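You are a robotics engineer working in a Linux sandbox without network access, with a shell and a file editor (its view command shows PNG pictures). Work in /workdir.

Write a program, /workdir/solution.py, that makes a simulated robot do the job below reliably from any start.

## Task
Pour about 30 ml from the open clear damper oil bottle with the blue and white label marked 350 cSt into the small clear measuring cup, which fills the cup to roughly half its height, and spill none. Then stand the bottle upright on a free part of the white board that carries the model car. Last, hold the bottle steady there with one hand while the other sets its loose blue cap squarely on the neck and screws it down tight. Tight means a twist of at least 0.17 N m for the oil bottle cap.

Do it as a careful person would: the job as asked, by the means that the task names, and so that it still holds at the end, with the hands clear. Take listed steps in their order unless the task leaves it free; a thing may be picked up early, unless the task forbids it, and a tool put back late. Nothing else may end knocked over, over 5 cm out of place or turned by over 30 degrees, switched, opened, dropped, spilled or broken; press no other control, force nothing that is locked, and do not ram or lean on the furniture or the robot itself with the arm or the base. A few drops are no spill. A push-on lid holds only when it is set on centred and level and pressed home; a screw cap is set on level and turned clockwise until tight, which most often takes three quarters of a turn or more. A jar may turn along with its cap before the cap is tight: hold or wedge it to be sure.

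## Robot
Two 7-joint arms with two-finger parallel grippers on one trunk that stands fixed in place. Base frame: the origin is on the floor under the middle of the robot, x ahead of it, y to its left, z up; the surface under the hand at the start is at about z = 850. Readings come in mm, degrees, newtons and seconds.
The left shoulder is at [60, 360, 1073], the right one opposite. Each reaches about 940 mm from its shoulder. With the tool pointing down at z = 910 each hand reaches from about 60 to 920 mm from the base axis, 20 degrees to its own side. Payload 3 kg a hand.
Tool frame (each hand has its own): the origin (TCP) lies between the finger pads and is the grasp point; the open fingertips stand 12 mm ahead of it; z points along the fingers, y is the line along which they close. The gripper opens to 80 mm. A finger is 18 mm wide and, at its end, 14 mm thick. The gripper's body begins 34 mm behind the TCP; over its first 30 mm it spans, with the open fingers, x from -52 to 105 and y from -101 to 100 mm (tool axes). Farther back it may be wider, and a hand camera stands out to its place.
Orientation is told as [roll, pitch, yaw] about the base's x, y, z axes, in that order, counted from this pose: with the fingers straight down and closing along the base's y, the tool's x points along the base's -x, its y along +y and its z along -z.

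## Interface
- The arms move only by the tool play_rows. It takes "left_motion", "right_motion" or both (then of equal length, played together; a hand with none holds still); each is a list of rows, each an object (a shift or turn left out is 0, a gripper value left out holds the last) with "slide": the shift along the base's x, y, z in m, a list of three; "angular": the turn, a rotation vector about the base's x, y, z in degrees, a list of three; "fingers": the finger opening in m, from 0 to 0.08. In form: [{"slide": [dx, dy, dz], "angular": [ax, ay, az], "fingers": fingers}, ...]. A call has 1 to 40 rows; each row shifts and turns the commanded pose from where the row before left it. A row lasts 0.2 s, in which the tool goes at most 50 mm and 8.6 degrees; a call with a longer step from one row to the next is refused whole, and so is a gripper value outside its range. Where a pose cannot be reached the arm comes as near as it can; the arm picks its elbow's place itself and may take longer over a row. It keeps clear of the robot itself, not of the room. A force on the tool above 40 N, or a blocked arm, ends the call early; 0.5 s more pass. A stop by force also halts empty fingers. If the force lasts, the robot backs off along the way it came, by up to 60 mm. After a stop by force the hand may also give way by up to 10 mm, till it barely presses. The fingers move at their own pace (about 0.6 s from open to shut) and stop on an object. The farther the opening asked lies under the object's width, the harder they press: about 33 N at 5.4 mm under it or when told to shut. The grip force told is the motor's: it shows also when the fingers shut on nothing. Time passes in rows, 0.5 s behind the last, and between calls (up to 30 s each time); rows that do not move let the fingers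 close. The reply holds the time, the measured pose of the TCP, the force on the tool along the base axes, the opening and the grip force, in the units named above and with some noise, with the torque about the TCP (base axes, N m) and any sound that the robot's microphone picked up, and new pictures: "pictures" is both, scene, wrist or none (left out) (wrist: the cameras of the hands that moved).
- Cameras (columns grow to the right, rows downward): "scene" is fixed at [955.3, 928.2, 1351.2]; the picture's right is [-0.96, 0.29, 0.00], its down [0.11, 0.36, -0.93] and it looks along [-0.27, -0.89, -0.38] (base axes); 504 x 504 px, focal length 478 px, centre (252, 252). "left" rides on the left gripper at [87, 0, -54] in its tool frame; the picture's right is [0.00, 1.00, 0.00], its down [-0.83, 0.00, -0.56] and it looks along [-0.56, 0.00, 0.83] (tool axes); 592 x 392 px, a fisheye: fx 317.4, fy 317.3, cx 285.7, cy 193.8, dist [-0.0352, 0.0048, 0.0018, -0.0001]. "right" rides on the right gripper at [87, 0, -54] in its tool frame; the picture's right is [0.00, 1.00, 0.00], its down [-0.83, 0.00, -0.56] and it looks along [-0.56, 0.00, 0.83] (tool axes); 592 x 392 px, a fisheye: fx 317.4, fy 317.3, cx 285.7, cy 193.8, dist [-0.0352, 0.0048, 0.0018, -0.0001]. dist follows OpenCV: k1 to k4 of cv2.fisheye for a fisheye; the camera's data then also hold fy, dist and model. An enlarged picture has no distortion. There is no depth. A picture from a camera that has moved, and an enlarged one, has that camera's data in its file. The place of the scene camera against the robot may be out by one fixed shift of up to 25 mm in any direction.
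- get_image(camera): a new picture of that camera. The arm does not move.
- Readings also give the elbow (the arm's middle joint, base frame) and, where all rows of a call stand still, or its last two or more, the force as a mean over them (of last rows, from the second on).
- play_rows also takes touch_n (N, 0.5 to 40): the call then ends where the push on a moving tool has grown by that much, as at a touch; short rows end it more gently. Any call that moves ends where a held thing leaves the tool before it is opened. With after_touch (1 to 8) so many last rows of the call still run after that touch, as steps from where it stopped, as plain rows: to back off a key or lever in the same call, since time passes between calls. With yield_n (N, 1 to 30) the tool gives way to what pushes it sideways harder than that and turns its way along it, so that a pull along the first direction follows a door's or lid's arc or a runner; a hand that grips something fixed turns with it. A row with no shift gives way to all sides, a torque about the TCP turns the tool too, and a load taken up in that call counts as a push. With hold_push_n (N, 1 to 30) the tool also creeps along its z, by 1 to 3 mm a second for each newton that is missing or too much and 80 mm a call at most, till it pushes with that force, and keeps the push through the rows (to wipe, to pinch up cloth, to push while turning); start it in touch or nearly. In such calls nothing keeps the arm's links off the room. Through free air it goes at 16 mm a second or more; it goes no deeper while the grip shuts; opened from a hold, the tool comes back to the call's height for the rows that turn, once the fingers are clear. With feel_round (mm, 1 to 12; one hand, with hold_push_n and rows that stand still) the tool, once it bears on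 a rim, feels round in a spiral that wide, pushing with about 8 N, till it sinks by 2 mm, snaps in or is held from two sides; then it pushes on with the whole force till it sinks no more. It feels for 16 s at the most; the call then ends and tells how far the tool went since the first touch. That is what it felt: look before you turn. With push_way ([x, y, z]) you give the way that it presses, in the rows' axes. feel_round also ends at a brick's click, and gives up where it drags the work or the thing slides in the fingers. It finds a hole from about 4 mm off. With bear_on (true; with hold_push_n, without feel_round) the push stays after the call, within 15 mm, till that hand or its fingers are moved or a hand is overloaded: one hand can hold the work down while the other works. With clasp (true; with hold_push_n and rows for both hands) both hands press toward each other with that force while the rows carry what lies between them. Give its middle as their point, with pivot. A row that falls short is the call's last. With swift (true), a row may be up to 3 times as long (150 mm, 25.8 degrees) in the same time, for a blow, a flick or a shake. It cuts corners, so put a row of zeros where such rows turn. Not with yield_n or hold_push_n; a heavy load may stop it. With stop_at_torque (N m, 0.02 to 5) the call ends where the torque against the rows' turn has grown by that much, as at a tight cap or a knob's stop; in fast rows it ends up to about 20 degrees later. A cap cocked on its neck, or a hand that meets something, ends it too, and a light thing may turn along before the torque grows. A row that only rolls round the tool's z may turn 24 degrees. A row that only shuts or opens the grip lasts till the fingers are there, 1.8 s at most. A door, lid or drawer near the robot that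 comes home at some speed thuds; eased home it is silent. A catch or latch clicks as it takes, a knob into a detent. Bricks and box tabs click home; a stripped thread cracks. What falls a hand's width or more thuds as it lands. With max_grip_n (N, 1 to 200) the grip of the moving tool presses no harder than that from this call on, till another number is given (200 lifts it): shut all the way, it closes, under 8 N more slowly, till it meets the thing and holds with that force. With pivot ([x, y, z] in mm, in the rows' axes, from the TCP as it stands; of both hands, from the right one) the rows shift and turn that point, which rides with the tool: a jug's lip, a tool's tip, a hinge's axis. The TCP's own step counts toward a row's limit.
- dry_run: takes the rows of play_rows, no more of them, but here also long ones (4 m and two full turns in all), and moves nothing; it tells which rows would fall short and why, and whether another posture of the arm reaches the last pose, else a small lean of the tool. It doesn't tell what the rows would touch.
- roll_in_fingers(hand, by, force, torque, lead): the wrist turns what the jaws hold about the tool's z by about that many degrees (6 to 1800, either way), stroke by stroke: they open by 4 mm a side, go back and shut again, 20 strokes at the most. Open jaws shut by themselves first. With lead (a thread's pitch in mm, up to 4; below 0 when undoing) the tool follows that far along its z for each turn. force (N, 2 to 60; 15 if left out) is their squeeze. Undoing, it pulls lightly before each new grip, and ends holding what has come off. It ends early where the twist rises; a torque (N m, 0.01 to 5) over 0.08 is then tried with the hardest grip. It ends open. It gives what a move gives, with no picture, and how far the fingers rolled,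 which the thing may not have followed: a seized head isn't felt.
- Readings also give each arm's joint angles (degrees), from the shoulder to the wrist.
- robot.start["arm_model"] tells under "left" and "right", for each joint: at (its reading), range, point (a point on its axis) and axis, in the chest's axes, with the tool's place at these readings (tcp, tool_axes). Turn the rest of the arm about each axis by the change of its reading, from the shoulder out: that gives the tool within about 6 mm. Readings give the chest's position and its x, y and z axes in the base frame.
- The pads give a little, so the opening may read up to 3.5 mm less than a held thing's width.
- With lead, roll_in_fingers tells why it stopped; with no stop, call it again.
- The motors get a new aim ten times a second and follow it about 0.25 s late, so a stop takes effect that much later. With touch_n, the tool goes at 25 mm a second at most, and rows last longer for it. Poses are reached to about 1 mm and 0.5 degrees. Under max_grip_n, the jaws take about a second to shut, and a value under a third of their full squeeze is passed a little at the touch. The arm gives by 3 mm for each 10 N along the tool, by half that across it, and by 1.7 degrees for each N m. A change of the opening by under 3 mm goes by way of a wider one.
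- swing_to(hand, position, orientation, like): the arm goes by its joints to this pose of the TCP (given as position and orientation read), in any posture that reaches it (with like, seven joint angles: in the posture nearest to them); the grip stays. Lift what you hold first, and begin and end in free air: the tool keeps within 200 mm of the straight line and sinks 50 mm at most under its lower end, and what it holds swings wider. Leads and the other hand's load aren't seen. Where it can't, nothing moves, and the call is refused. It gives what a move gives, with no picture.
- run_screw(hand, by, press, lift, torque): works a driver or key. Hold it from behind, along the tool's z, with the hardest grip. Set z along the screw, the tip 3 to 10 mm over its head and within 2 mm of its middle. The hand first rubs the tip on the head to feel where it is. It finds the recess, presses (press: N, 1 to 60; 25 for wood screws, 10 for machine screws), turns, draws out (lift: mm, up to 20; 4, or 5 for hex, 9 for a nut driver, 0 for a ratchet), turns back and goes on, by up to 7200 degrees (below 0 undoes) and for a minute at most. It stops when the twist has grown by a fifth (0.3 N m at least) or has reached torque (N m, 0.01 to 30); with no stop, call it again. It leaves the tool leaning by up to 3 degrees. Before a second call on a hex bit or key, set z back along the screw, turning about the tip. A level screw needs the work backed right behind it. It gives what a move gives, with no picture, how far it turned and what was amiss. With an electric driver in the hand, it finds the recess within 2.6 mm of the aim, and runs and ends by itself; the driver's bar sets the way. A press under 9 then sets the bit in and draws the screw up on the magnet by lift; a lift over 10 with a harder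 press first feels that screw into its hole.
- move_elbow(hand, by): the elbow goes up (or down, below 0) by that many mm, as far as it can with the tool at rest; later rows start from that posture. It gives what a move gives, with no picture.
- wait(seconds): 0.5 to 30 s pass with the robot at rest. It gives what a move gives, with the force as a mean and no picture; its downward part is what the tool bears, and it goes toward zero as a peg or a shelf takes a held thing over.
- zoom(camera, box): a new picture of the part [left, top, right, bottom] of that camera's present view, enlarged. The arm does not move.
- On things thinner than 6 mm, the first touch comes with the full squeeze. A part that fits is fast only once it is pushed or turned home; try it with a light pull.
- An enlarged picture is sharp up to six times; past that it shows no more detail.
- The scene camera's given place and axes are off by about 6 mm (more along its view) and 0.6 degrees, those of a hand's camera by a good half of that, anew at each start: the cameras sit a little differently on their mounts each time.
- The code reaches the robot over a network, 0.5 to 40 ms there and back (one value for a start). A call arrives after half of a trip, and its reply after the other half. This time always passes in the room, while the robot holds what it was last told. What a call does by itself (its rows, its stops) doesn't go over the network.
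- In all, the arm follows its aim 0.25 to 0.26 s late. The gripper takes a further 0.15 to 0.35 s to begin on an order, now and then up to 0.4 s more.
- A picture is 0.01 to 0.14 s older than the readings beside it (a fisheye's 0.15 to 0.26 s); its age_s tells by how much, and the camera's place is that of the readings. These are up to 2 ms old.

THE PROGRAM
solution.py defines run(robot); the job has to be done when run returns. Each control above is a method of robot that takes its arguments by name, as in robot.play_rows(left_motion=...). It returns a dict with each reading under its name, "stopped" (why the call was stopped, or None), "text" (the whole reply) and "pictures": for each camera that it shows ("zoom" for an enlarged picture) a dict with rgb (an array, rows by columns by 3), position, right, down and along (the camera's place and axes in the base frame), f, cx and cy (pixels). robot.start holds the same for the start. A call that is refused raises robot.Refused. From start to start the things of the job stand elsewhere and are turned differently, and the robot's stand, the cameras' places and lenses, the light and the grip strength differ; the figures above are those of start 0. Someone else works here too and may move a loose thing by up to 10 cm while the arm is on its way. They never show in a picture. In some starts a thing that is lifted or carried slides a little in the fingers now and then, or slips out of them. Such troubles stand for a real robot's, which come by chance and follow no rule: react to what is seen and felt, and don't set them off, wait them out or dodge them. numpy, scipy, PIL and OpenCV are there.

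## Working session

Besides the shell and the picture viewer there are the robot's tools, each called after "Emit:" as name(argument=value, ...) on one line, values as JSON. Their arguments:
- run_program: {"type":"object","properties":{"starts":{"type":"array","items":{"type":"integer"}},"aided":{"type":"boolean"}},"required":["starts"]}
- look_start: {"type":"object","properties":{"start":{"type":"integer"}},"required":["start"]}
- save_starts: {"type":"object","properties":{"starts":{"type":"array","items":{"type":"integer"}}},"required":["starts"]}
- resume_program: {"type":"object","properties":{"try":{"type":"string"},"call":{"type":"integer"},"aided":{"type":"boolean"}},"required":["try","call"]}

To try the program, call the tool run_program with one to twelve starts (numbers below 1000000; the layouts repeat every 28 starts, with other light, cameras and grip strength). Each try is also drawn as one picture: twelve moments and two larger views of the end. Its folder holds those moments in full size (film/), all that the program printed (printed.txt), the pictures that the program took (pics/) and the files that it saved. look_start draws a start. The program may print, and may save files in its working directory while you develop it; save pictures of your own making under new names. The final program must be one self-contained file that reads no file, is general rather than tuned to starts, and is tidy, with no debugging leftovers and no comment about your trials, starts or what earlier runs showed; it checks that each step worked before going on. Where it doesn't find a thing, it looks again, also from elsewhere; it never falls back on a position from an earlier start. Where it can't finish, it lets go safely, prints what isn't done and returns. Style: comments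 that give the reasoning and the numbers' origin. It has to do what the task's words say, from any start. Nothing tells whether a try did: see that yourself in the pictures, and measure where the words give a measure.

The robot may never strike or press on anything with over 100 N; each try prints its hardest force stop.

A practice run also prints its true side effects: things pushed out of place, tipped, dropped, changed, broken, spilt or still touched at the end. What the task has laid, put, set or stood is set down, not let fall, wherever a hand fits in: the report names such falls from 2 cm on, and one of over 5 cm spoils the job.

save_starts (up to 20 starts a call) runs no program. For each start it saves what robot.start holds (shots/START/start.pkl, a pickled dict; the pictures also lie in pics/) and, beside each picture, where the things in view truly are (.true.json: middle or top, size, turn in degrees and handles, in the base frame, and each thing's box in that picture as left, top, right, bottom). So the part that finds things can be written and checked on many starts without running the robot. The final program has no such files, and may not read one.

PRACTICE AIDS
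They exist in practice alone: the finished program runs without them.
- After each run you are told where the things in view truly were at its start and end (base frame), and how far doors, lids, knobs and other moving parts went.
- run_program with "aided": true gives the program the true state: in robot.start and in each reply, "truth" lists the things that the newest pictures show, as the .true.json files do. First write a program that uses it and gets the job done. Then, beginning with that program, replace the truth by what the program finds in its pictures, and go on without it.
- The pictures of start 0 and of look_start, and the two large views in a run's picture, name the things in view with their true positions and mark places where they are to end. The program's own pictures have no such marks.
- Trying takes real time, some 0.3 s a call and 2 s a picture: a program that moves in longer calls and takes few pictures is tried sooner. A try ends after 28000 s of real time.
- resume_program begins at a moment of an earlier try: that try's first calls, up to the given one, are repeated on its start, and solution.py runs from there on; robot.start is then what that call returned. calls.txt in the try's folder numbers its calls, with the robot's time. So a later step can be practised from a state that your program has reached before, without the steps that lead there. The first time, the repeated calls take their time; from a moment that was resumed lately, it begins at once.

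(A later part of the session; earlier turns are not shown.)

View /workdir/view/a.png

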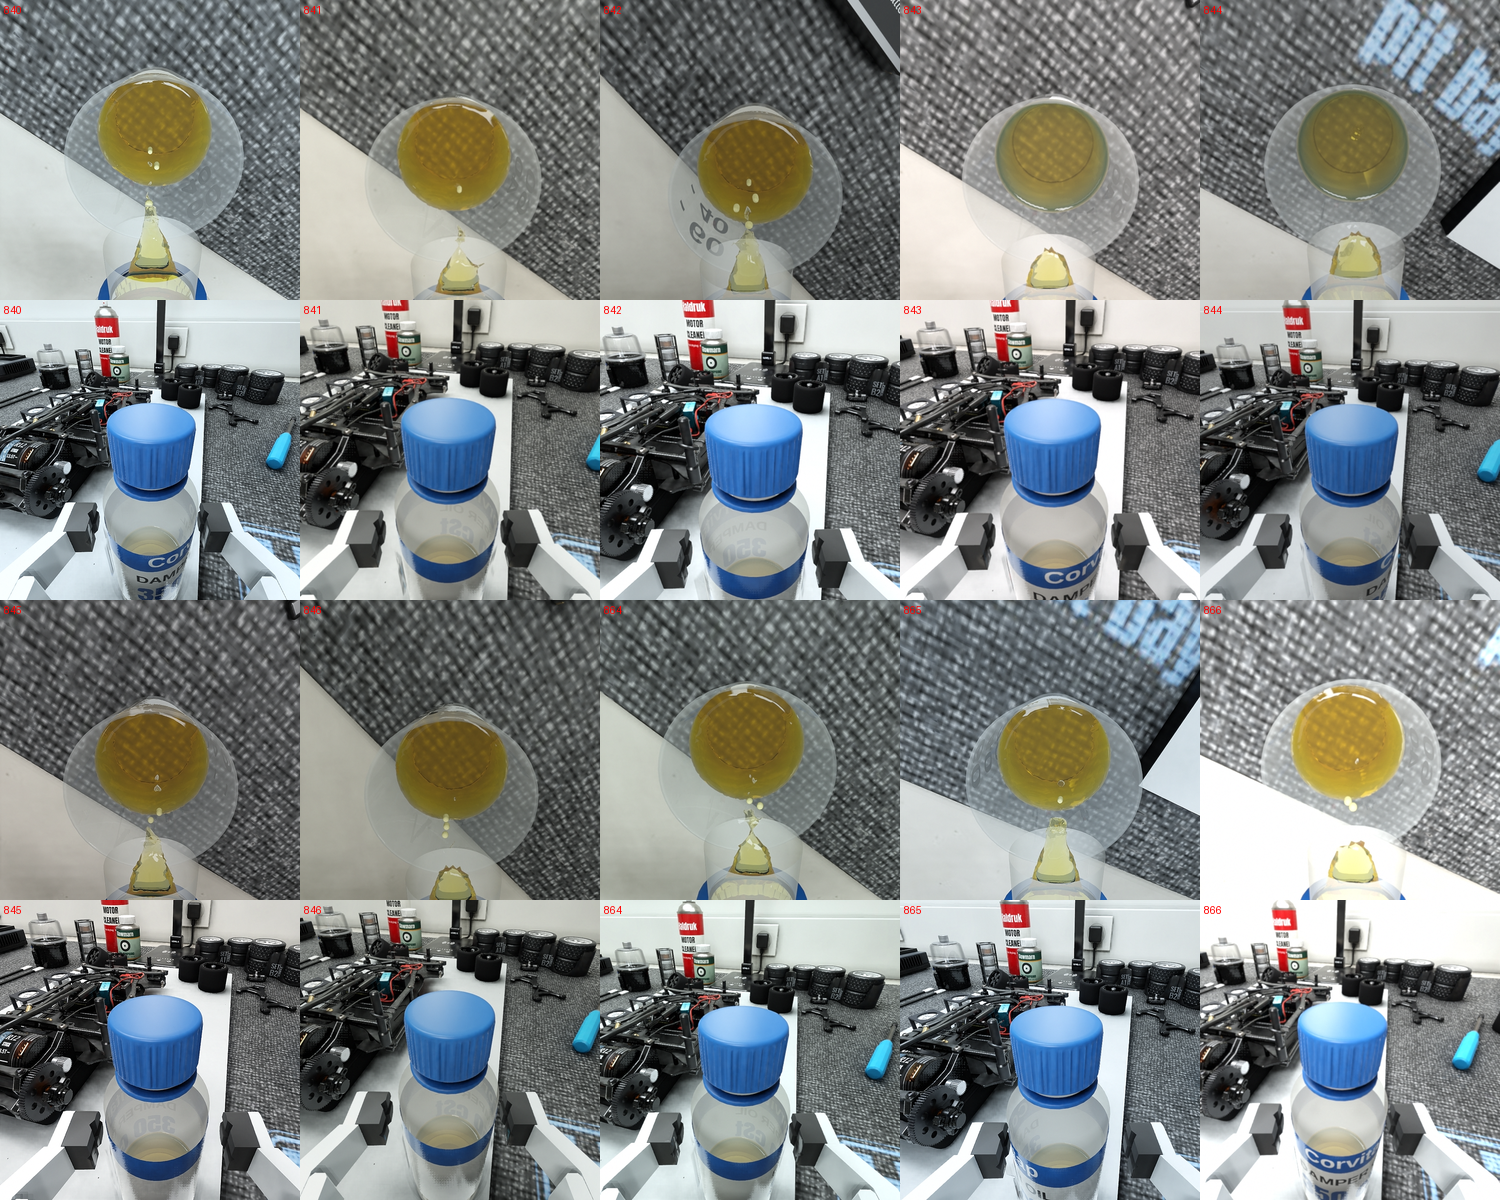

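```bash
cd /workdir && sed -n 1,520p solution.py
```

```text
"""Pour 30 ml of damper oil into the measuring cup, stand the bottle on the set-up board and cap it.

The left hand holds the bottle from the side throughout; the right hand works the cap from above.
Everything is found with the hand cameras by matching outlines: the bottle by the blue ring under
its neck, the cap by its colour, the cup by its haze and the amount by the size of the oil's surface.
Lengths are in mm and angles in degrees, in the base frame unless they are said to be in tool axes.
"""
from typing import NamedTuple

import cv2
import numpy as np
from scipy.ndimage import gaussian_filter1d
from scipy.optimize import least_squares
from scipy.spatial.transform import Rotation

X, Y, UP = np.eye(3)
FLAT = X + Y  # as a factor, it drops the height

# The table's height is given with the robot. The other sizes are the things' own, the same wherever they stand.
TABLE_Z = 850.0
MAT_Z = TABLE_Z + 3
BOARD_Z = MAT_Z + 14
BOARD_WIDTH = 295.0
BOTTLE_WIDTH, BOTTLE_HEIGHT = 37.0, 110.0
RING_LEVEL = 93.8  # the blue ring, above the bottle's foot
NECK_LENGTH, NECK_RADIUS = BOTTLE_HEIGHT - RING_LEVEL, 10.0
CAP_WIDTH, CAP_HEIGHT = 26.0, 16.0
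CUP_HEIGHT, CUP_FLOOR, CUP_WALL = 58.0, 1.5, 0.8
CUP_RADII = (16.4, 24.0)  # outside, at the foot and at the rim

WANTED_ML = 30.0
WANTED_TWIST = 0.17  # N m


class Trouble(Exception):
    """A step can't be finished; the message says why."""


# ---------------------------------------------------------------------------------------- geometry

def unit(v):
    return v / (np.linalg.norm(v, axis=-1, keepdims=True) + 1e-9)


def dot(a, b):
    return np.sum(a * b, axis=-1, keepdims=True)


def apart(a, b):
    """Distance over the ground."""
    return np.linalg.norm((a - b)[..., :2], axis=-1)


def at_height(point, z):
    return point * FLAT + z * UP


def around(middle, reach, step):
    """Evenly spaced values within reach of a middle one."""
    return middle + step * np.arange(-int(reach / step), int(reach / step) + 1)


def grid(*values):
    """Every combination of the given values, one to a row."""
    return np.stack(np.meshgrid(*values, indexing="ij"), -1).reshape(-1, len(values)).astype(float)


def turn(rotation_vector):
    """The matrix of a turn."""
    return Rotation.from_rotvec(rotation_vector, degrees=True).as_matrix()


def turn_between(start, end):
    """The rotation vector that takes one set of tool axes to another."""
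    return Rotation.from_matrix(end @ start.T).as_rotvec(degrees=True)


def from_above(yaw):
    """Tool axes with the fingers down; the camera looks ahead along the yaw."""
    return turn(yaw * UP) @ np.diag([-1.0, 1.0, -1.0])


def from_side(yaw, tilt=0.0):
    """Tool axes with the fingers along the yaw and the camera on top, tipped forward by the tilt."""
    return from_above(yaw + 180) @ turn((90 - tilt) * Y)


class Pose(NamedTuple):
    position: np.ndarray
    axes: np.ndarray  # the tool's x, y and z, as columns

    def place(self, point):
        """Where a point given in tool axes is."""
        return self.position + point @ self.axes.T


# ------------------------------------------------------------------------------------------ seeing

class Picture:
    """A camera picture, read at points of the room."""

    def __init__(self, data, shift=0.0):
        self.data, self.shift = data, shift
        self.eye = np.array(data["position"]) + shift
        self.axes = np.array([data["right"], data["down"], data["along"]])
        red, green, blue = np.moveaxis(data["rgb"].astype(np.float32) / 255, -1, 0)
        # Blue is dimmed, or the mat's light blue print would pass for the white board or for the cup's haze.
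        self.grey = (red + green + blue) / 3 - 0.8 * np.maximum(blue - red, 0)
        # Amber is capped at what a thin layer of oil gives, so that the outer edge counts, not those within.
        self.colours = {"blue": blue - red, "amber": np.minimum((green - blue) / (green + blue + 0.1), 0.14)}
        # The exposure drifts. Table, board and gripper are white, and one of them is nearly always in view.
        self.white = max(np.percentile(self.grey, 98), 0.7)

    def project(self, points):
        """The pixels at which the points show, by OpenCV's fisheye model or, if enlarged, through a pinhole."""
        data = self.data
        x, y, z = np.moveaxis((points - self.eye) @ self.axes.T, -1, 0)
        if data.get("model") == "fisheye":
            radius = np.hypot(x, y) + 1e-9
            angle = np.arctan2(radius, z)
            gain = angle * np.polyval([*data["dist"][::-1], 1], angle ** 2) / radius
        else:
            gain = 1 / np.maximum(z, 1e-3)
        return np.stack([data["cx"] + data["f"] * x * gain, data["cy"] + data.get("fy", data["f"]) * y * gain], -1)

    def above(self, point):
        """The part of the picture above the row in which the point shows."""
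        return Picture({**self.data, "rgb": self.data["rgb"][:int(self.project(point)[1])]}, self.shift)

    def scale(self, point):
        """Pixels to the mm at the distance of the point."""
        return self.data["f"] / np.linalg.norm(point - self.eye)

    def read(self, image, points):
        """The values of an image made from this picture, at rows of points; NaN outside of it."""
        pixels = self.project(points).astype(np.float32)
        return cv2.remap(image, pixels, None, cv2.INTER_LINEAR, borderValue=np.nan)


class Cone(NamedTuple):
    """A cut cone. Each field may hold many cones at once."""
    foot: np.ndarray
    axis: np.ndarray
    height: float
    foot_radius: float
    top_radius: float

    def outline(self, eye, count, part=1.0):
        """Points on the outline that an eye above the cone sees, with the outward normals across the view.

        Each half of the outline runs along the near rim of the foot, up the side and along the far
        rim of the top; `part` is how much of that last stretch is taken.
        """
        foot, axis = self.foot[..., None, :], self.axis[..., None, :]
        height, r0, r1 = (np.asarray(v, float)[..., None, None] for v in self[2:])
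        to_eye = eye - foot
        rise = dot(to_eye, axis)
        near = unit(to_eye - rise * axis)
        run = dot(to_eye, near) + 1e-6
        graze = np.arccos(np.clip((r0 + (r1 - r0) * rise / height) / run, -1, 1))
        low, side, high = r0 * graze, height * np.sin(graze) * run / np.hypot(run, rise), r1 * (np.pi - graze)
        walk = (np.arange(count)[:, None] + 0.5) * 2 / count - 1
        across = np.sign(walk) * np.cross(axis, near)

        def point(share):
            way = share * (low + side + part * high)
            angle = np.minimum(way, low) / r0 + np.maximum(way - low - side, 0) / r1
            up = np.clip((way - low) / (side + 1e-6), 0, 1)
            return foot + up * height * axis + (r0 + up * (r1 - r0)) * (np.cos(angle) * near + np.sin(angle) * across)

        points = point(np.abs(walk))
        tangents = np.sign(walk) * (point(np.abs(walk) + 1e-4) - points)
        return points, unit(np.cross(tangents, eye - points))


class Coloured(NamedTuple):
    """The look of a thing that has more of a colour than what is behind it."""
    colour: str
    contrast: float  # the step in that colour at which a piece of outline counts nearly in full
    gap: float  # mm to either side of the outline at which the step is read
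    hole: float = 0.0  # mm inside of the outline at which the colour has ended again
    part: float = 1.0  # see Cone.outline

    def judge(self, picture, scale):
        """A function that rates each piece of the outlines of cones; the scale is in pixels to the mm."""
        image = blur(picture.colours[self.colour], scale * self.gap / 2)

        def pieces(cones):
            points, normals = cones.outline(picture.eye, 32, self.part)
            inside, outside = (picture.read(image, points + way * normals) for way in (-self.gap, self.gap))
            if self.hole:
                outside = np.maximum(outside, picture.read(image, points - self.hole * normals))
            return np.tanh((inside - outside) / self.contrast)
        return pieces


class Clear(NamedTuple):
    """The look of clear plastic: a haze that lightens the dark, woven mat and dims the plain white table."""
    gap: float

    def judge(self, picture, scale):
        """As Coloured.judge."""
        # Over 4 mm, two threads of the weave, the mat has dark and light spots and the table has none.
        disc = cv2.getStructuringElement(cv2.MORPH_ELLIPSE, (max(int(4 * scale), 4) | 1,) * 2)
        dark, light = (blur(cv2.morphologyEx(picture.grey, way, disc), scale * self.gap / 2)
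                       for way in (cv2.MORPH_OPEN, cv2.MORPH_CLOSE))
        plain = (dark - 1.5 * (light - dark)) / picture.white

        def pieces(cones):
            points, normals = cones.outline(picture.eye, 48)
            inside, outside = (picture.read(dark, points + way * normals) for way in (-self.gap, self.gap))
            step = inside - outside
            # The haze goes about half way to a light grey; an opaque thing makes a larger step.
            lightens = np.tanh(step / 0.06) * (step < 0.1 + 0.7 * (0.8 - outside))
            dims = np.tanh(-step / 0.025) * (step > -0.25)
            return np.where(picture.read(plain, points + self.gap * normals) < 0.65, lightens, dims) * (inside > 0.3)
        return pieces


def blur(image, pixels):
    return cv2.GaussianBlur(image, (0, 0), pixels)


def rate(picture, look, model, guesses):
    """For each guess, how well the outline of the model's cone shows in the picture, from -1 to 1."""
    judge = look.judge(picture, picture.scale(model(guesses.mean(0)).foot))
    batches = np.array_split(guesses, len(guesses) // 2000 + 1)
    return np.concatenate([np.nan_to_num(judge(model(batch))).mean(1) for batch in batches])


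def scan(picture, look, model, guesses):
    """The guess that shows best in the picture, and its rating."""
    ratings = rate(picture, look, model, guesses)
    return guesses[ratings.argmax()], ratings.max()


def refine(picture, look, model, values):
    """Fits the model to the colour edges next to its outline, within an ever narrower band."""
    image = blur(picture.colours[look.colour], picture.scale(model(values).foot) * look.gap / 6)
    for band in look.gap * np.array([1.2, 0.8, 0.5, 0.35, 0.35]):
        points, normals = model(values).outline(picture.eye, 80, look.part)
        offsets = np.linspace(-3, 3, 61) * band
        profiles = picture.read(image, points[:, None] + offsets[:, None] * normals[:, None])
        steps = np.nan_to_num(-gaussian_filter1d(profiles, 1.5, order=1)) * np.exp(-0.5 * (offsets / band) ** 2)
        edges = points + offsets[steps.argmax(1), None] * normals
        weights = np.clip(steps.max(1) / (np.median(steps.max(1)) + 1e-9), 0, 1)

        def misfit(guess):
            return weights * dot(model(guess).outline(picture.eye, 80, look.part)[0] - edges, normals)[:, 0]

        values = least_squares(misfit, values, loss="cauchy", f_scale=band / 4, max_nfev=15).x
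    return values


class Hold(NamedTuple):
    """How a thing sits in the fingers."""
    foot: np.ndarray  # of its cone, in tool axes
    lean: float  # about the tool's y


class Thing(NamedTuple):
    """A loose thing, as it is searched for."""
    name: str
    shape: tuple  # height and radii of its cone
    rest_z: float  # where the foot of that cone usually is
    z_reach: float  # how far a close look searches up and down
    far_look: NamedTuple
    close_look: NamedTuple
    hint: float  # the rating that is worth a close look
    sure: float  # the rating that a close look must give

    def upright(self, foot):
        """Its cone, standing at the foot."""
        return Cone(foot, UP, *self.shape)

    def candidates(self, picture, near, reach):
        """The three likeliest places within reach of a point."""
        step = self.far_look.gap * 1.3
        places = grid(around(near[0], reach, step), around(near[1], reach, step), [near[2]])
        ratings = rate(picture, self.far_look, self.upright, places)
        for _ in range(3):
            best = places[ratings.argmax()]
            if ratings.max() > self.hint:
                yield best
            ratings[apart(places, best) < 25] = -1

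    def measure(self, picture, near, reach=10):
        """Its foot, if the enlarged picture shows it within reach of a point."""
        look = self.close_look
        places = grid(around(near[0], reach, 1), around(near[1], reach, 1), around(near[2], self.z_reach, 2))
        foot, _ = scan(picture, look, self.upright, places)
        if isinstance(look, Coloured):
            foot = refine(picture, look, self.upright, foot)
        return foot if rate(picture, look, self.upright, foot[None])[0] > self.sure else None

    def measure_held(self, picture, pose, axis, feet):
        """How it sits in the fingers of the hand at the pose, or None. Its axis and the feet to try are in tool axes.

        Flat pads let a thing slide and swivel between them, but not lean any other way.
        """
        def model(values):
            lean = np.radians(values[..., 3:])
            leaning = np.cos(lean) * axis + np.sin(lean) * np.cross(Y, axis)
            return Cone(pose.place(values[..., :3]), leaning @ pose.axes.T, *self.shape)

        values, _ = scan(picture, self.close_look, model, grid(*feet, [-8, 0, 8]))
        values = refine(picture, self.close_look, model, values)
        found = rate(picture, self.close_look, model, values[None])[0] > self.sure
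        return Hold(values[:3], values[3]) if found else None


# A rating is about the share of the outline that shows. A close look must find more than half of it,
# which things of other shapes don't offer; from afar, where the ring is a pixel or two wide, less will do.
RING = Thing("bottle", (1.3, 12.8, 12.8), TABLE_Z + RING_LEVEL, 8,
             Coloured("blue", 0.15, 1.2, hole=5), Coloured("blue", 0.15, 1.2, hole=5), hint=0.15, sure=0.5)
# Oil in the neck, or a cap held over it, hides the ring's far side.
HALF_RING = RING._replace(close_look=RING.close_look._replace(part=0.5), sure=0.6)
# The cap's ribs and round edge take 0.4 mm off its outline.
CAP = Thing("cap", (15.6, 12.8, 12.8), MAT_Z, 10,
            Coloured("blue", 0.25, 2.0), Coloured("blue", 0.12, 1.3), hint=0.45, sure=0.7)
# Screwed down, the cap makes one blue outline with the ring, 20.2 mm high; merely set on, 2 mm more.
CAPPED = CAP._replace(name="capped bottle", shape=(20.2, 12.8, 12.8), z_reach=4)
CUP = Thing("measuring cup", (CUP_HEIGHT, *CUP_RADII), MAT_Z, 0, Clear(2.3), Clear(1.1), hint=0.5, sure=0.55)
OIL = Coloured("amber", 0.05, 1.2)


def height_of(picture, thing, foot):
    """The height of a standing thing as the picture shows it."""
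    def model(values):
        return Cone(values[..., :3], UP, values[..., 3], *thing.shape[1:])

    return refine(picture, thing.close_look, model, np.r_[foot, thing.shape[0]])[3]


def inner_radius(level):
    """Of the cup, at a level above its foot."""
    return np.interp(level, [0, CUP_HEIGHT], CUP_RADII) - CUP_WALL


def oil_in_cup(picture, cup):
    """The ml in the cup, or None. The higher the surface, the wider and the nearer it is, seen from above."""
    def oil(values):
        level = values[..., 2]
        return Cone(at_height(values, MAT_Z + CUP_FLOOR), UP, level - CUP_FLOOR,
                    inner_radius(CUP_FLOOR), inner_radius(level))

    values, rating = scan(picture, OIL, oil, grid(around(cup[0], 5, 1), around(cup[1], 5, 1), np.arange(3, 56)))
    if rating < 0.65:
        return None
    if values[2] > 8:  # a thinner layer is too pale for a finer fit
        values = refine(picture, OIL, oil, values)
    _, _, depth, low, high = oil(values)
    return np.pi / 3 * depth * (low ** 2 + low * high + high ** 2) / 1000


def free_spot_on_board(picture):
    """The place on the board nearest to its front right corner with room for the bottle, or None.

    The picture is laid flat at the board's height, 2 mm to the cell. The board is the white patch of
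    its width; whatever stands on it is dark. That corner is open to the left hand from the front
    and is nearest to the right hand.
    """
    xs, ys = np.arange(400, 1000, 2), np.arange(-550, 550, 2)
    places = grid(xs, ys, [BOARD_Z]).reshape(len(xs), len(ys), 3)
    white = (picture.read(picture.grey, places) > 0.72 * picture.white).astype(np.uint8)
    count, patches = cv2.connectedComponents(cv2.morphologyEx(white, cv2.MORPH_OPEN, np.ones((5, 5))))
    for index in range(1, count):
        patch = patches == index
        points = places[patch]
        front = points[points[:, 0] < points[:, 0].min() + 120, :2]
        width = max(cv2.minAreaRect(front.astype(np.float32))[1])
        room = 2 * cv2.distanceTransform(patch.astype(np.uint8), cv2.DIST_L2, 5)
        spots = places[room > BOTTLE_WIDTH / 2 + 12]
        if abs(width - BOARD_WIDTH) < 35 and points[:, 0].min() > xs[0] and len(spots) > 100:
            return spots[np.argmin(spots @ FLAT)]
    return None


# ------------------------------------------------------------------------------------------ moving

class Hand:
    """One arm with its gripper and its camera."""

    def __init__(self, robot, name):
        self.robot, self.name, self.reading = robot, name, robot.start
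        self.first_posture = self.read("joint angles").tolist()
        self.aim = self.pose  # the commanded pose, from which rows count
        self.camera_shift = np.zeros(3)  # the camera's true place against the given one, in tool axes

    def read(self, what):
        """One of this hand's readings, as of its last call."""
        return np.array(self.reading[f"{self.name}_{what}"])

    @property
    def pose(self):
        """The measured pose."""
        tilted = Rotation.from_euler("xyz", self.read("orientation"), degrees=True).as_matrix()
        return Pose(self.read("position"), tilted @ from_above(0))

    def holds(self, width):
        """Whether the fingers rest on a thing of that width; the pads give by up to 3.5 mm."""
        return width - 4.5 < self.read("opening") < width + 2

    def play(self, steps, fingers=None, **options):
        """Plays steps of (shift, turn); False if something ended them early."""
        for first in range(0, len(steps), 40):  # a call takes 40 rows at most
            part = steps[first:first + 40]
            rows = [{"slide": (shift / 1000).tolist(), "angular": spin.tolist()} for shift, spin in part]
            if fingers is not None:
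                rows[0]["fingers"] = fingers / 1000
            self.reading = self.robot.play_rows(**{f"{self.name}_motion": rows}, **options)
            for shift, spin in part:
                self.aim = Pose(self.aim.position + shift, turn(spin) @ self.aim.axes)
            if self.reading["stopped"] or "out of reach" in self.reading["text"]:
                self.aim = self.pose
                return False
            if "hold_push_n" in options:
                # The commanded pose has crept down. Sideways it stays, however far a load bends the arm.
                self.aim = Pose(at_height(self.aim.position, self.pose.position[2]), self.aim.axes)
        return True

    def try_move(self, position=None, axes=None, speed=200, turn_speed=40, **options):
        """Goes straight to the pose, starting and stopping softly; False if it didn't get there."""
        shift = np.zeros(3) if position is None else position - self.aim.position
        spin = np.zeros(3) if axes is None else turn_between(self.aim.axes, axes)
        # A row lasts 0.2 s, and the eased motion peaks at 1.5 times its mean speed.
        count = int(7.5 * max(np.linalg.norm(shift) / speed, np.linalg.norm(spin) / turn_speed)) + 2
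        time = np.linspace(0, 1, count + 1)
        return self.play([(share * shift, share * spin) for share in np.diff(time ** 2 * (3 - 2 * time))], **options)

    def move(self, *pose, **options):
        """As try_move, where the job can't go on without getting there."""
        if not self.try_move(*pose, **options):
            raise Trouble(f"the {self.name} hand was stopped ({self.reading['stopped'] or 'out of reach'})")

    def move_by(self, shift, **options):
        self.move(self.aim.position + shift, **options)

    def lower(self, depth, speed, touch_n):
        """Goes down until it touches; False if it touched nothing."""
        count = int(5 * depth / speed) + 1
        self.play([(-depth / count * UP, np.zeros(3))] * count, touch_n=touch_n)
        return bool(self.reading["stopped"])

    def swing(self, position, axes, posture):
        """Changes the arm's posture on the way to a pose in which the fingers close along a level line."""
        angles = np.degrees([0, np.arctan2(axes[2, 0], -axes[2, 2]), np.arctan2(-axes[0, 1], axes[1, 1])])
        self.reading = self.robot.swing_to(hand=self.name, position=position.tolist(),
                                           orientation=angles.tolist(), like=[float(a) for a in posture])
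        self.aim = Pose(position, axes)
        if self.reading["stopped"]:
            self.aim = self.pose
            raise Trouble(f"the {self.name} arm was stopped in a swing ({self.reading['stopped']})")

    def grip(self, opening):
        self.play([(np.zeros(3), np.zeros(3))], fingers=opening)

    def wait(self, seconds):
        self.reading = self.robot.wait(seconds=seconds)

    def look(self):
        data = self.robot.get_image(camera=self.name)["pictures"][self.name]
        return Picture(data, self.pose.axes @ self.camera_shift)

    def zoom(self, picture, point, radius):
        """Enlarges the part of the present picture that lies within so many mm of the point."""
        rows, columns = picture.grey.shape
        half = int(np.clip(radius * picture.scale(point), 45, rows / 2))
        u, v = np.clip(picture.project(point), half, [columns - half, rows - half]).astype(int).tolist()
        reply = self.robot.zoom(camera=self.name, box=[u - half, v - half, u + half, v + half])
        return Picture(reply["pictures"]["zoom"], self.pose.axes @ self.camera_shift)

    def find(self, thing, near, reach, picture=None):
        """The foot of the thing's cone, if it is in view within reach of a point; else None."""
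        picture = picture or self.look()
        for place in thing.candidates(picture, near, reach):
            height, _, radius = thing.shape
            foot = thing.measure(self.zoom(picture, place + height / 2 * UP, radius + 22), place)
            if foot is not None:
                return foot
        return None

    def search(self, thing, viewpoints):
        """Looks down from one point after another until the thing shows."""
        for viewpoint in viewpoints:
            self.move(np.array(viewpoint, float), from_above(0))
            # The camera looks ahead: the middle of what it sees well lies 100 mm beyond the fingers.
            # What lies more than 850 mm ahead is too far away to work on.
            foot = self.find(thing, at_height(self.aim.position + 100 * X, thing.rest_z), 400)
            if foot is not None and foot[0] < 850:
                return foot
        raise Trouble(f"the {thing.name} isn't to be seen standing anywhere")

    def measure_from_above(self, thing, near, height, yaws):
        """The thing's foot from two close looks, which also tell how the camera sits; None if it has been moved.

        The camera is up to some 12 mm off its given place. That error turns with the hand while the thing
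        stays, so two yaws give its level part, and the thing's known height gives the rest.
        """
        terms, seen = [], []
        for yaw in yaws:
            self.move(at_height(near, height), from_above(yaw), speed=150)
            foot = self.find(thing, at_height(near, thing.rest_z), 25)
            if foot is None:
                return None
            terms.append(np.c_[X, Y, -self.pose.axes])
            seen.append(foot - thing.rest_z * UP)
        x, y, *error = np.linalg.lstsq(np.vstack(terms), np.concatenate(seen), rcond=None)[0]
        if np.linalg.norm(self.camera_shift + error) > 16:
            return None
        self.camera_shift = self.camera_shift + error
        return np.array([x, y, thing.rest_z])


# ----------------------------------------------------------------------------------------- the job

LEFT_SHOULDER = np.array([60.0, 360.0, 1073.0])
# Places of the TCP to search from, the likeliest first; from each, the camera sees some 800 mm across.
BOTTLE_VIEWS = [(360, 60, 1200), (500, 100, 1200), (320, -100, 1150), (320, 300, 1150)]
CUP_VIEWS = [(520, 330, 1130), (430, 230, 1130), (600, 430, 1130), (620, 200, 1130), (400, 450, 1130), (450, 0, 1130)]
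```

```bash
cd /workdir && sed -n 520,990p solution.py
```

```text
CUP_VIEWS = [(520, 330, 1130), (430, 230, 1130), (600, 430, 1130), (620, 200, 1130), (400, 450, 1130), (450, 0, 1130)]
RIGHT_VIEWS = [(540, -150, 1130), (450, -80, 1180), (600, -250, 1100), (420, -300, 1130)]
LEFT_REST, RIGHT_REST = np.array([480.0, 300.0, 1060.0]), np.array([450.0, -430.0, 1180.0])

# The gripper's body reaches 52 mm below a level hand. To pour, it grips high enough to clear the table;
# to steady the bottle, as low as the board lets it, which leaves the other hand room to turn.
POUR_GRIP, STEADY_GRIP = 62.0, 54.0
CARRY_Z = 1040.0  # the bottle's foot then passes over the car, 100 mm high
AFTERFLOW = 1.0  # ml that still run out while the bottle is tipped back
CAP_GRIP = CAP_HEIGHT - 1.5  # above the cap's edge: the fingertips end 2.5 mm short of it
STROKE = 40.0  # the right hand turns this far to either side of the left; the two would meet at 57 degrees


def bearing(point):
    """The direction from the left shoulder to the point."""
    x, y, _ = point - LEFT_SHOULDER
    return np.degrees(np.arctan2(y, x))


def level_yaw(point):
    """The yaw at which the left hand is level at the point with its joints far from their ends (by the arm's model)."""
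    return bearing(point) + np.interp(apart(point, LEFT_SHOULDER), [300, 500, 700, 850], [95, 70, 52, 38])


def room_for_hand(bottle, yaw, cup):
    """The gap between the cup and the left hand as it comes up to the bottle, going by the gripper's given size."""
    _, aside, ahead = (cup - bottle) * FLAT @ from_side(yaw)
    return min(max(ahead + 34, abs(aside) - 101), max(ahead - 12, abs(aside) - 60)) - CUP_RADII[1]


class Job:
    """The steps of the job, with what is known of the things as it goes on."""

    def __init__(self, robot):
        self.left, self.right = Hand(robot, "left"), Hand(robot, "right")
        self.cup = None  # its foot
        self.ring = None  # where the bottle's ring is while the bottle stands
        self.mouth = None  # of the standing bottle, as the right camera has it
        self.bottle_home = self.cap_home = None  # where each stood, for as long as it is off the ground
        self.bottle_hold = None  # how it was last seen to sit in the fingers
        self.mark = RING  # what the standing bottle is known by
        self.yaw = 0.0  # of the left hand at the standing bottle

    # ---- the bottle

    def see_bottle_in_hand(self):
        """Measures how the bottle sits in the fingers, for it can slide and swivel there. False if it isn't there."""
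        feet = np.arange(-10, 56), [-2, 0, 2], around(0, 8, 1)
        hold = HALF_RING.measure_held(self.left.look(), self.left.pose, X, feet)
        if hold is None or self.left.read("opening") < 2 * NECK_RADIUS - 4:
            return False
        self.bottle_hold = hold
        return True

    def bottle_pose(self, point, target, yaw, tilt=0.0):
        """The hand's pose that tips the bottle and brings a point of it, counted from the ring, to the target."""
        foot, lean = self.bottle_hold
        axes = from_side(yaw, tilt + lean)
        return Pose(target - axes @ (foot + turn(lean * Y) @ point), axes)

    def carry(self, pose, **speeds):
        """Moves the held bottle and makes sure that it has come along."""
        for _ in range(2):
            arrived = self.left.try_move(*pose, **speeds)
            if not self.see_bottle_in_hand() and not self.see_bottle_in_hand():
                raise Trouble("the bottle has left the fingers")
            if arrived:
                return
        raise Trouble("the left hand can't go on with the bottle")

    def grip_pose(self, level, back=0.0, above=0.0):
        """The left hand's pose for gripping the standing bottle so far above its foot, or short of that."""
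        axes = from_side(self.yaw)
        return Pose(self.ring + (level - RING_LEVEL + above) * UP - back * axes[:, 2], axes)

    def see_bottle_stand(self, reach):
        """Measures the bottle anew; False if it doesn't stand within reach of where it was."""
        ring = self.left.find(self.mark, self.ring, reach)
        if ring is None or apart(ring, self.ring) > reach:
            return False
        self.ring = ring
        return True

    def reach_for_bottle(self, turns):
        """Brings the open fingers round the bottle; False if it has been moved or something is in the way."""
        yaws = level_yaw(self.ring) + np.array(turns)
        self.yaw = max(yaws, key=lambda yaw: min(room_for_hand(self.ring, yaw, self.cup), 15))
        # Elbow out and wrist bent back: from this posture the hand can tip forward all the way.
        self.left.swing(*self.grip_pose(POUR_GRIP, 100, 160), [bearing(self.ring) + 50, 20, 0, 130, -110, 70, -30])
        for back, above in (100, 160), (100, 40), (45, 25):
            self.left.move(*self.grip_pose(POUR_GRIP, back, above), speed=120)
            if not self.see_bottle_stand(6):
                return False
        return self.left.try_move(*self.grip_pose(POUR_GRIP), speed=40, touch_n=8)

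    def lift_bottle(self):
        """Grips and lifts the bottle. If it slides down in the fingers, it is set down and gripped anew."""
        for _ in range(6):
            self.left.grip(0)
            if not self.left.holds(BOTTLE_WIDTH):
                return False
            self.bottle_home = self.ring - RING_LEVEL * UP
            for z, speed in (self.left.aim.position[2] + 25, 40), (CARRY_Z, 100):
                lifted = self.left.try_move(at_height(self.left.aim.position, z), speed=speed)
                seen = self.see_bottle_in_hand()
                if not (lifted and seen and self.bottle_hold.foot[0] > RING_LEVEL - POUR_GRIP - 8):
                    break
            else:
                return True
            if not self.set_bottle_down(self.bottle_home):
                return False
            self.left.move(*self.grip_pose(POUR_GRIP), speed=40)
        raise Trouble("the bottle keeps slipping")

    def take_bottle(self):
        """Finds cup and bottle and picks the bottle up, starting over if it has been moved or the hand is blocked."""
        self.right.move(RIGHT_REST, from_above(0))
        self.cup = self.left.search(CUP, CUP_VIEWS)
        turns = [0, -15, 15, -30]
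        for _ in range(5):
            near = self.left.search(RING, BOTTLE_VIEWS)
            self.ring = self.left.measure_from_above(RING, near, TABLE_Z + 180, (0, -90))
            self.left.move_by(70 * UP)
            if self.ring is None:
                continue
            if self.reach_for_bottle(turns):
                if self.lift_bottle():
                    return
            elif self.left.reading["stopped"]:
                turns = turns[1:] + turns[:1]
            self.left.grip(80)
            self.left.move(at_height(self.left.aim.position, TABLE_Z + 220), speed=100)
            self.left.swing(np.array(BOTTLE_VIEWS[0], float), from_above(0), self.left.first_posture)
        raise Trouble("the bottle couldn't be picked up")

    def set_bottle_down(self, spot):
        """Lowers the bottle on to the spot below it and opens the fingers; False if it doesn't stand there then."""
        left = self.left
        gap = left.aim.position[2] - POUR_GRIP - spot[2]
        if self.see_bottle_in_hand():
            gap = 12
            position, axes = self.bottle_pose(-RING_LEVEL * X, spot + gap * UP, self.yaw)
            if position[2] < left.aim.position[2]:
                left.try_move(position, axes, speed=80)
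        if left.read("opening") > 5 and not left.lower(gap + 8, speed=10, touch_n=3):
            raise Trouble("nothing bears the bottle where it was to stand")
        self.bottle_home, self.ring = None, spot + RING_LEVEL * UP
        # The fingers open only a little at first, so that they still guard a bottle that shifts as it is let go.
        left.grip(BOTTLE_WIDTH + 7)
        return self.see_bottle_stand(20)

    def leave_bottle(self):
        """Opens the fingers by steps, centred on the standing bottle each time, and draws the hand back."""
        level = self.left.aim.position[2] - self.ring[2] + RING_LEVEL
        for opening in BOTTLE_WIDTH + 7, BOTTLE_WIDTH + 17:
            self.left.grip(opening)
            if self.see_bottle_stand(20):
                self.left.move(*self.grip_pose(level), speed=20)
        self.left.move(*self.grip_pose(level, 90, 35), speed=60)

    # ---- pouring

    def pour_pose(self, tilt, above, short):
        """The pose that has the bottle's lip so far above the cup's rim and so far short of its middle."""
        yaw = bearing(self.cup) + 38  # the wrist is then free from a tilt of 50 to one of 100 degrees
        lip = at_height(self.cup, MAT_Z + CUP_HEIGHT + above) - short * from_side(yaw)[:, 2]
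        return self.bottle_pose(np.array([NECK_LENGTH, 0, NECK_RADIUS]), lip, yaw, tilt)

    def upright_pose(self):
        """Where the bottle is turned for the pour and back, well above the cup."""
        position, _ = self.pour_pose(0, 180, 110)
        return Pose(position, from_side(level_yaw(position)))

    def see_cup_ahead(self):
        """With the bottle half tipped, the camera sees the cup past its mouth. Tells how far the cup has moved."""
        for above, short in (100, 70), (100, 140), (100, 10), (190, 90):
            self.carry(self.pour_pose(50, above, short), speed=100, turn_speed=25)
            # The clear neck looks much like a cup itself, so only what shows beyond it is searched.
            mouth = self.left.pose.place(self.bottle_hold.foot + NECK_LENGTH * X)
            cup = self.left.find(CUP, self.cup, 120, self.left.look().above(mouth))
            if cup is not None:
                moved, self.cup = apart(cup, self.cup), cup
                return moved
        raise Trouble("the measuring cup is no longer to be seen")

    def look_into_cup(self):
        """An enlarged picture that just takes in the whole cup."""
        return self.left.zoom(self.left.look(), self.cup + 35 * UP, 42)

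    def bring_lip_over_cup(self):
        """Ends at a tilt at which the oil doesn't yet run, with the cup seen to be under the lip."""
        was_over_it = False
        for _ in range(5):
            if self.see_cup_ahead() > 12:
                was_over_it = False
                continue
            self.carry(self.pour_pose(68, 35, 4), speed=60, turn_speed=15)
            self.left.move(*self.pour_pose(74, 20, 4), speed=30, turn_speed=8)
            # The neck hides a third of the rim from here. If the rest is unclear, the view from farther back decides.
            if was_over_it or CUP._replace(sure=0.42).measure(self.look_into_cup(), self.cup, reach=5) is not None:
                return
            was_over_it = True
            self.left.move(*self.pour_pose(60, 60, 10), speed=60, turn_speed=20)
        raise Trouble("the measuring cup doesn't stay in one place")

    def tip_back(self):
        """Stops the flow, and lets the last drop fall while the lip is still over the cup."""
        self.left.move(*self.pour_pose(68, 35, 4), speed=60, turn_speed=20)
        self.left.wait(2)

    def let_oil_run(self):
        """Tips the bottle step by step until the cup is seen to hold enough, and tells the ml.

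        The surface in the lying bottle, 110 by 35 mm, rises by 1 mm against the lip with each degree,
        which lets out some 3.5 ml. Steps reckoned at 4.5 ml a degree close in on the amount from below.
        The first one ends at 80 degrees, where the oil reaches the lip.
        """
        tilt, amount = 77.0, 0.0
        while amount + AFTERFLOW < WANTED_ML - 0.8 and tilt < 100:
            tilt += np.clip((WANTED_ML - AFTERFLOW - amount) / 4.5, 0.3, 3.0)
            self.left.move(*self.pour_pose(tilt, 18, 4), speed=30, turn_speed=4)
            self.left.wait(3)  # the oil is thick
            if not self.see_bottle_in_hand() and not self.left.holds(BOTTLE_WIDTH):
                raise Trouble("the bottle has left the fingers")
            seen = oil_in_cup(self.look_into_cup(), self.cup)
            if seen is None and (amount or tilt > 84):
                # Oil should show by now, so the cup may have been taken away.
                self.tip_back()
                self.bring_lip_over_cup()
                seen = oil_in_cup(self.look_into_cup(), self.cup)
            amount = max(amount, seen or 0)
        if not amount:
            raise Trouble("no oil shows in the cup")
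        return amount + AFTERFLOW

    def pour(self):
        """The first step. It ends with the bottle upright in the left hand."""
        self.take_bottle()
        self.carry(self.upright_pose(), speed=150, turn_speed=30)
        self.bring_lip_over_cup()
        try:
            amount = self.let_oil_run()
        finally:
            self.tip_back()
        print(f"Poured about {amount:.0f} ml" + ("." if abs(amount - WANTED_ML) < 5 else ", which isn't as asked."))
        self.carry(self.pour_pose(40, 100, 20), speed=100, turn_speed=25)
        self.carry(self.upright_pose(), speed=100, turn_speed=25)

    # ---- standing the bottle on the board

    def find_spot(self):
        """Looks at the board from one point after another until a free place shows."""
        for viewpoint in RIGHT_VIEWS:
            self.right.move(np.array(viewpoint, float), from_above(0))
            spot = free_spot_on_board(self.right.look())
            if spot is not None:
                return spot
        raise Trouble("no free part of the board is to be seen")

    def stand_bottle(self):
        """The second step. It ends with the left fingers open round the bottle and the cap in the right hand."""
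        self.carry(Pose(LEFT_REST, from_side(level_yaw(LEFT_REST))), speed=150, turn_speed=30)
        spot = self.find_spot()
        # The cap is picked up now: it lies so near the corner that the standing bottle would be in the way.
        try:
            self.take_cap(waiting_place=spot + [-10, -230, 190])
        except Trouble as trouble:
            print(f"Going on without the cap: {trouble}.")
            self.right.move(at_height(self.right.aim.position, RIGHT_REST[2]))
            self.right.move(RIGHT_REST)
        # Turned a little to the left, the hand keeps its body in front of the board and its fingers off the car.
        self.yaw = max(15, bearing(spot) + 35)
        self.carry(self.bottle_pose(-RING_LEVEL * X, spot + [-30, 0, 115], self.yaw), speed=150, turn_speed=30)
        self.carry(self.bottle_pose(-RING_LEVEL * X, spot + 25 * UP, self.yaw), speed=80)
        if not self.set_bottle_down(spot) or abs(self.ring[2] - RING_LEVEL - BOARD_Z) > 4:
            raise Trouble("the bottle isn't seen to stand on the board")
        print("The bottle stands on the board.")

    # ---- the cap

    def see_cap_in_hand(self, picture=None):
        """How the cap sits in the fingers; None if it isn't there."""
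        right = self.right
        if not right.holds(CAP_WIDTH):
            return None
        picture = picture or right.zoom(right.look(), right.pose.place(7 * UP), 28)
        hold = CAP.measure_held(picture, right.pose, -UP, (around(0, 7, 1), [-1, 0, 1], around(CAP_GRIP, 8, 1)))
        # Between the dark pads it looks 1.4 mm farther from the camera than it proves to be on the neck.
        return hold and hold._replace(foot=hold.foot + 1.4 * X)

    def take_cap(self, waiting_place):
        """Finds the cap and grips it from above, after a last look in case it has been moved."""
        right = self.right
        yaws = [0, 90, 45]
        for _ in range(5):
            near = right.search(CAP, RIGHT_VIEWS)
            cap = right.measure_from_above(CAP, near, MAT_Z + 110, (90, 0))
            if cap is not None:
                right.move(cap + (CAP_GRIP + 30) * UP, from_above(yaws[0]), speed=100, fingers=CAP_WIDTH + 16)
                cap = right.find(CAP, cap, 6)
            if cap is not None:
                right.try_move(at_height(cap, MAT_Z + CAP_GRIP), speed=25, touch_n=5)
                if right.pose.position[2] > MAT_Z + CAP_GRIP + 3:
                    yaws = yaws[1:] + yaws[:1]  # a finger has come down on a neighbour
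                elif self.lift_cap(cap, waiting_place):
                    return
            right.move(at_height(right.aim.position, MAT_Z + 150), speed=100)
            right.grip(80)
        raise Trouble("the cap couldn't be picked up")

    def lift_cap(self, cap, waiting_place):
        """Grips the cap and takes it away; if it sits badly in the fingers, it is put back and the answer is False."""
        right = self.right
        right.grip(0)
        self.cap_home = cap
        way = [right.aim.position + 25 * UP, at_height(cap, waiting_place[2]), waiting_place]
        for place, speed in zip(way, (50, 100, 150)):
            hold = right.try_move(place, speed=speed) and self.see_cap_in_hand()
            if not hold or hold.foot[2] > CAP_GRIP + 5 or abs(hold.lean) > 8:
                self.put_cap_back()
                return False
        return True

    def put_cap_back(self):
        """Sets the cap down where it was taken from, if it is still in the fingers."""
        right = self.right
        if right.read("opening") > 5:
            right.move(at_height(self.cap_home, right.aim.position[2]), speed=100)
            right.lower(right.aim.position[2] - TABLE_Z - CAP_GRIP + 3, speed=20, touch_n=3)
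        right.grip(CAP_WIDTH + 16)
        self.cap_home = None

    def centre_cap(self):
        """Holds the cap level, 3 mm above the neck's mouth, and tells where the hand must be to have it centred.

        Cap and ring are measured in one picture, so the camera's own error drops out.
        """
        right = self.right
        upright = from_above(self.yaw + STROKE)
        right.move(self.mouth + (CAP_GRIP + 45) * UP, upright, speed=120)
        hold = self.see_cap_in_hand()
        for _ in range(3):
            if hold is None:
                break
            axes = upright @ turn(-hold.lean * Y)
            right.move(self.mouth + 3 * UP - axes @ hold.foot, axes, speed=50)
            right.wait(0.5)
            picture = right.zoom(right.look(), self.mouth, 36)
            ring = HALF_RING.measure(picture, self.mouth - NECK_LENGTH * UP, 7)
            if ring is not None:
                self.mouth = ring + NECK_LENGTH * UP
            before, hold = hold, self.see_cap_in_hand(picture)
            if hold is not None and abs(hold.lean - before.lean) < 3:
                return self.mouth + 3 * UP - right.pose.axes @ hold.foot
        raise Trouble("the cap doesn't stay in the fingers")

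    def set_cap_on(self):
        """The cap has about 1 mm of play on the neck and sinks 10 mm over it before the thread begins."""
        right = self.right
        for reach in 3, 4, 5:
            centred = self.centre_cap()
            for _ in range(2):
                if apart(centred, right.pose.position) > 0.5:
                    right.move_by((centred - right.pose.position) * FLAT, speed=10)
            right.lower(20, speed=7, touch_n=4)
            if centred[2] - right.pose.position[2] < 9:
                right.play([(np.zeros(3), np.zeros(3))] * 10, hold_push_n=5, feel_round=reach)
            if centred[2] - right.pose.position[2] > 9:
                self.cap_home, self.mark = None, CAPPED
                return
            right.move_by(15 * UP, speed=20)
        raise Trouble("the cap doesn't go over the neck")

    def cap_is_home(self):
        """Whether the left camera sees the cap square over the ring and all the way down."""
        picture = self.left.zoom(self.left.look(), self.ring + 10 * UP, 30)
        ring = CAPPED.measure(picture, self.ring, 4)
        return ring is not None and height_of(picture, CAPPED, ring) < CAPPED.shape[0] + 1

    def twist(self):
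        """The torque on the cap at rest. One hand feels it as much as the other, the other way round."""
        readings = []
        for _ in range(2):
            self.right.wait(0.5)
            readings.append((self.right.read("torque")[2] - self.right.reading["left_torque"][2]) / 2)
        return np.mean(readings)

    def screw_cap_down(self):
        """Turns the cap clockwise, stroke by stroke, and tells the twist that it ends with.

        It aims at half as much again as is asked, since the torque readings scatter by 0.02 N m. If the
        pads slip before that, a smaller margin will do once the thread has had well over a full turn.
        """
        right = self.right
        start = from_above(self.yaw + STROKE)
        best = 0.0
        for strokes in range(1, 10):
            right.grip(CAP_WIDTH + 16)  # a pad that brushed the cap on the way back would undo the stroke
            # The edge of a cap that is set on lies 10 mm below the mouth; the thread takes it 2 mm lower.
            right.move(at_height(self.mouth, BOARD_Z + BOTTLE_HEIGHT - 11 + CAP_GRIP), start, speed=20)
            right.grip(0)
            if not right.holds(CAP_WIDTH):
                raise Trouble("the cap isn't on the neck")
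            # It turns in one go, with a light push to start the thread, until the cap bites; the rest of
            # such a stroke goes by steps of 3 degrees, each of which adds some 0.04 N m.
            right.play([(np.zeros(3), -5 * UP)] * round(2 * STROKE / 5), hold_push_n=4, stop_at_torque=0.15)
            while -turn_between(start, right.aim.axes)[2] < 2 * STROKE - 3:
                right.move(axes=turn(-3 * UP) @ right.aim.axes, turn_speed=15)
                best = max(best, self.twist())
                if best > 1.5 * WANTED_TWIST:
                    return best
            if strokes * 2 * STROKE > 450 and best > 1.15 * WANTED_TWIST:
                return best
        raise Trouble(f"the cap takes no more than {best:.2f} N m")

    def cap_bottle(self):
        """The last step. The left hand holds the bottle on the board all the while."""
        if self.cap_home is None:
            raise Trouble("the cap isn't in hand")
        self.left.move(*self.grip_pose(STEADY_GRIP), speed=20)
        self.left.grip(0)
        if not (self.left.holds(BOTTLE_WIDTH) and self.see_bottle_stand(8)):
            raise Trouble("the left hand has no hold on the bottle")
        self.mouth = self.ring + NECK_LENGTH * UP
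        self.set_cap_on()
        twist = self.screw_cap_down()
        self.right.grip(CAP_WIDTH + 20)
        self.right.move_by(110 * UP, speed=80)
        if not self.cap_is_home():
            raise Trouble("the cap isn't seen to sit squarely on the neck")
        print(f"The cap is tight at {twist:.2f} N m.")

    # ---- the end

    def let_go(self):
        """Leaves both hands empty and clear, whatever has been done; what is still carried goes back to its place."""
        left, right = self.left, self.right
        if right.aim.position[2] < BOARD_Z + 190:
            if self.cap_home is None:
                right.grip(CAP_WIDTH + 20)
            right.move(at_height(right.aim.position, BOARD_Z + 190), speed=80)
        if self.bottle_home is not None:
            self.yaw = level_yaw(self.bottle_home)
            left.move(at_height(left.aim.position, CARRY_Z), from_side(level_yaw(left.aim.position)), speed=60)
            left.move(at_height(self.bottle_home, CARRY_Z), from_side(self.yaw), speed=120, turn_speed=30)
            self.set_bottle_down(self.bottle_home)
        if self.ring is not None and np.linalg.norm(left.aim.position - self.ring) < 60:
            self.leave_bottle()
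        if self.cap_home is not None:
            left.move_by(np.array([-60, 60, 130]), speed=100)
            x, y, _ = self.ring - self.cap_home
            right.move(axes=from_above(np.degrees(np.arctan2(y, x))))  # its narrow side toward the bottle
            self.put_cap_back()
            right.move_by(150 * UP, speed=100)


def run(robot):
    """Does the steps in their order, tells what is left undone, if anything, and clears the hands."""
    job = Job(robot)
    steps = [("pouring the oil", job.pour), ("standing the bottle on the board", job.stand_bottle),
             ("capping the bottle", job.cap_bottle)]
    try:
        while steps:
            steps[0][1]()
            steps.pop(0)
    except (Trouble, robot.Refused) as trouble:
        print(f"Stopped: {trouble}. Not done: {', '.join(name for name, _ in steps)}.")
    try:
        job.let_go()
    except (Trouble, robot.Refused) as trouble:
        print(f"The hands couldn't be cleared: {trouble}.")
```

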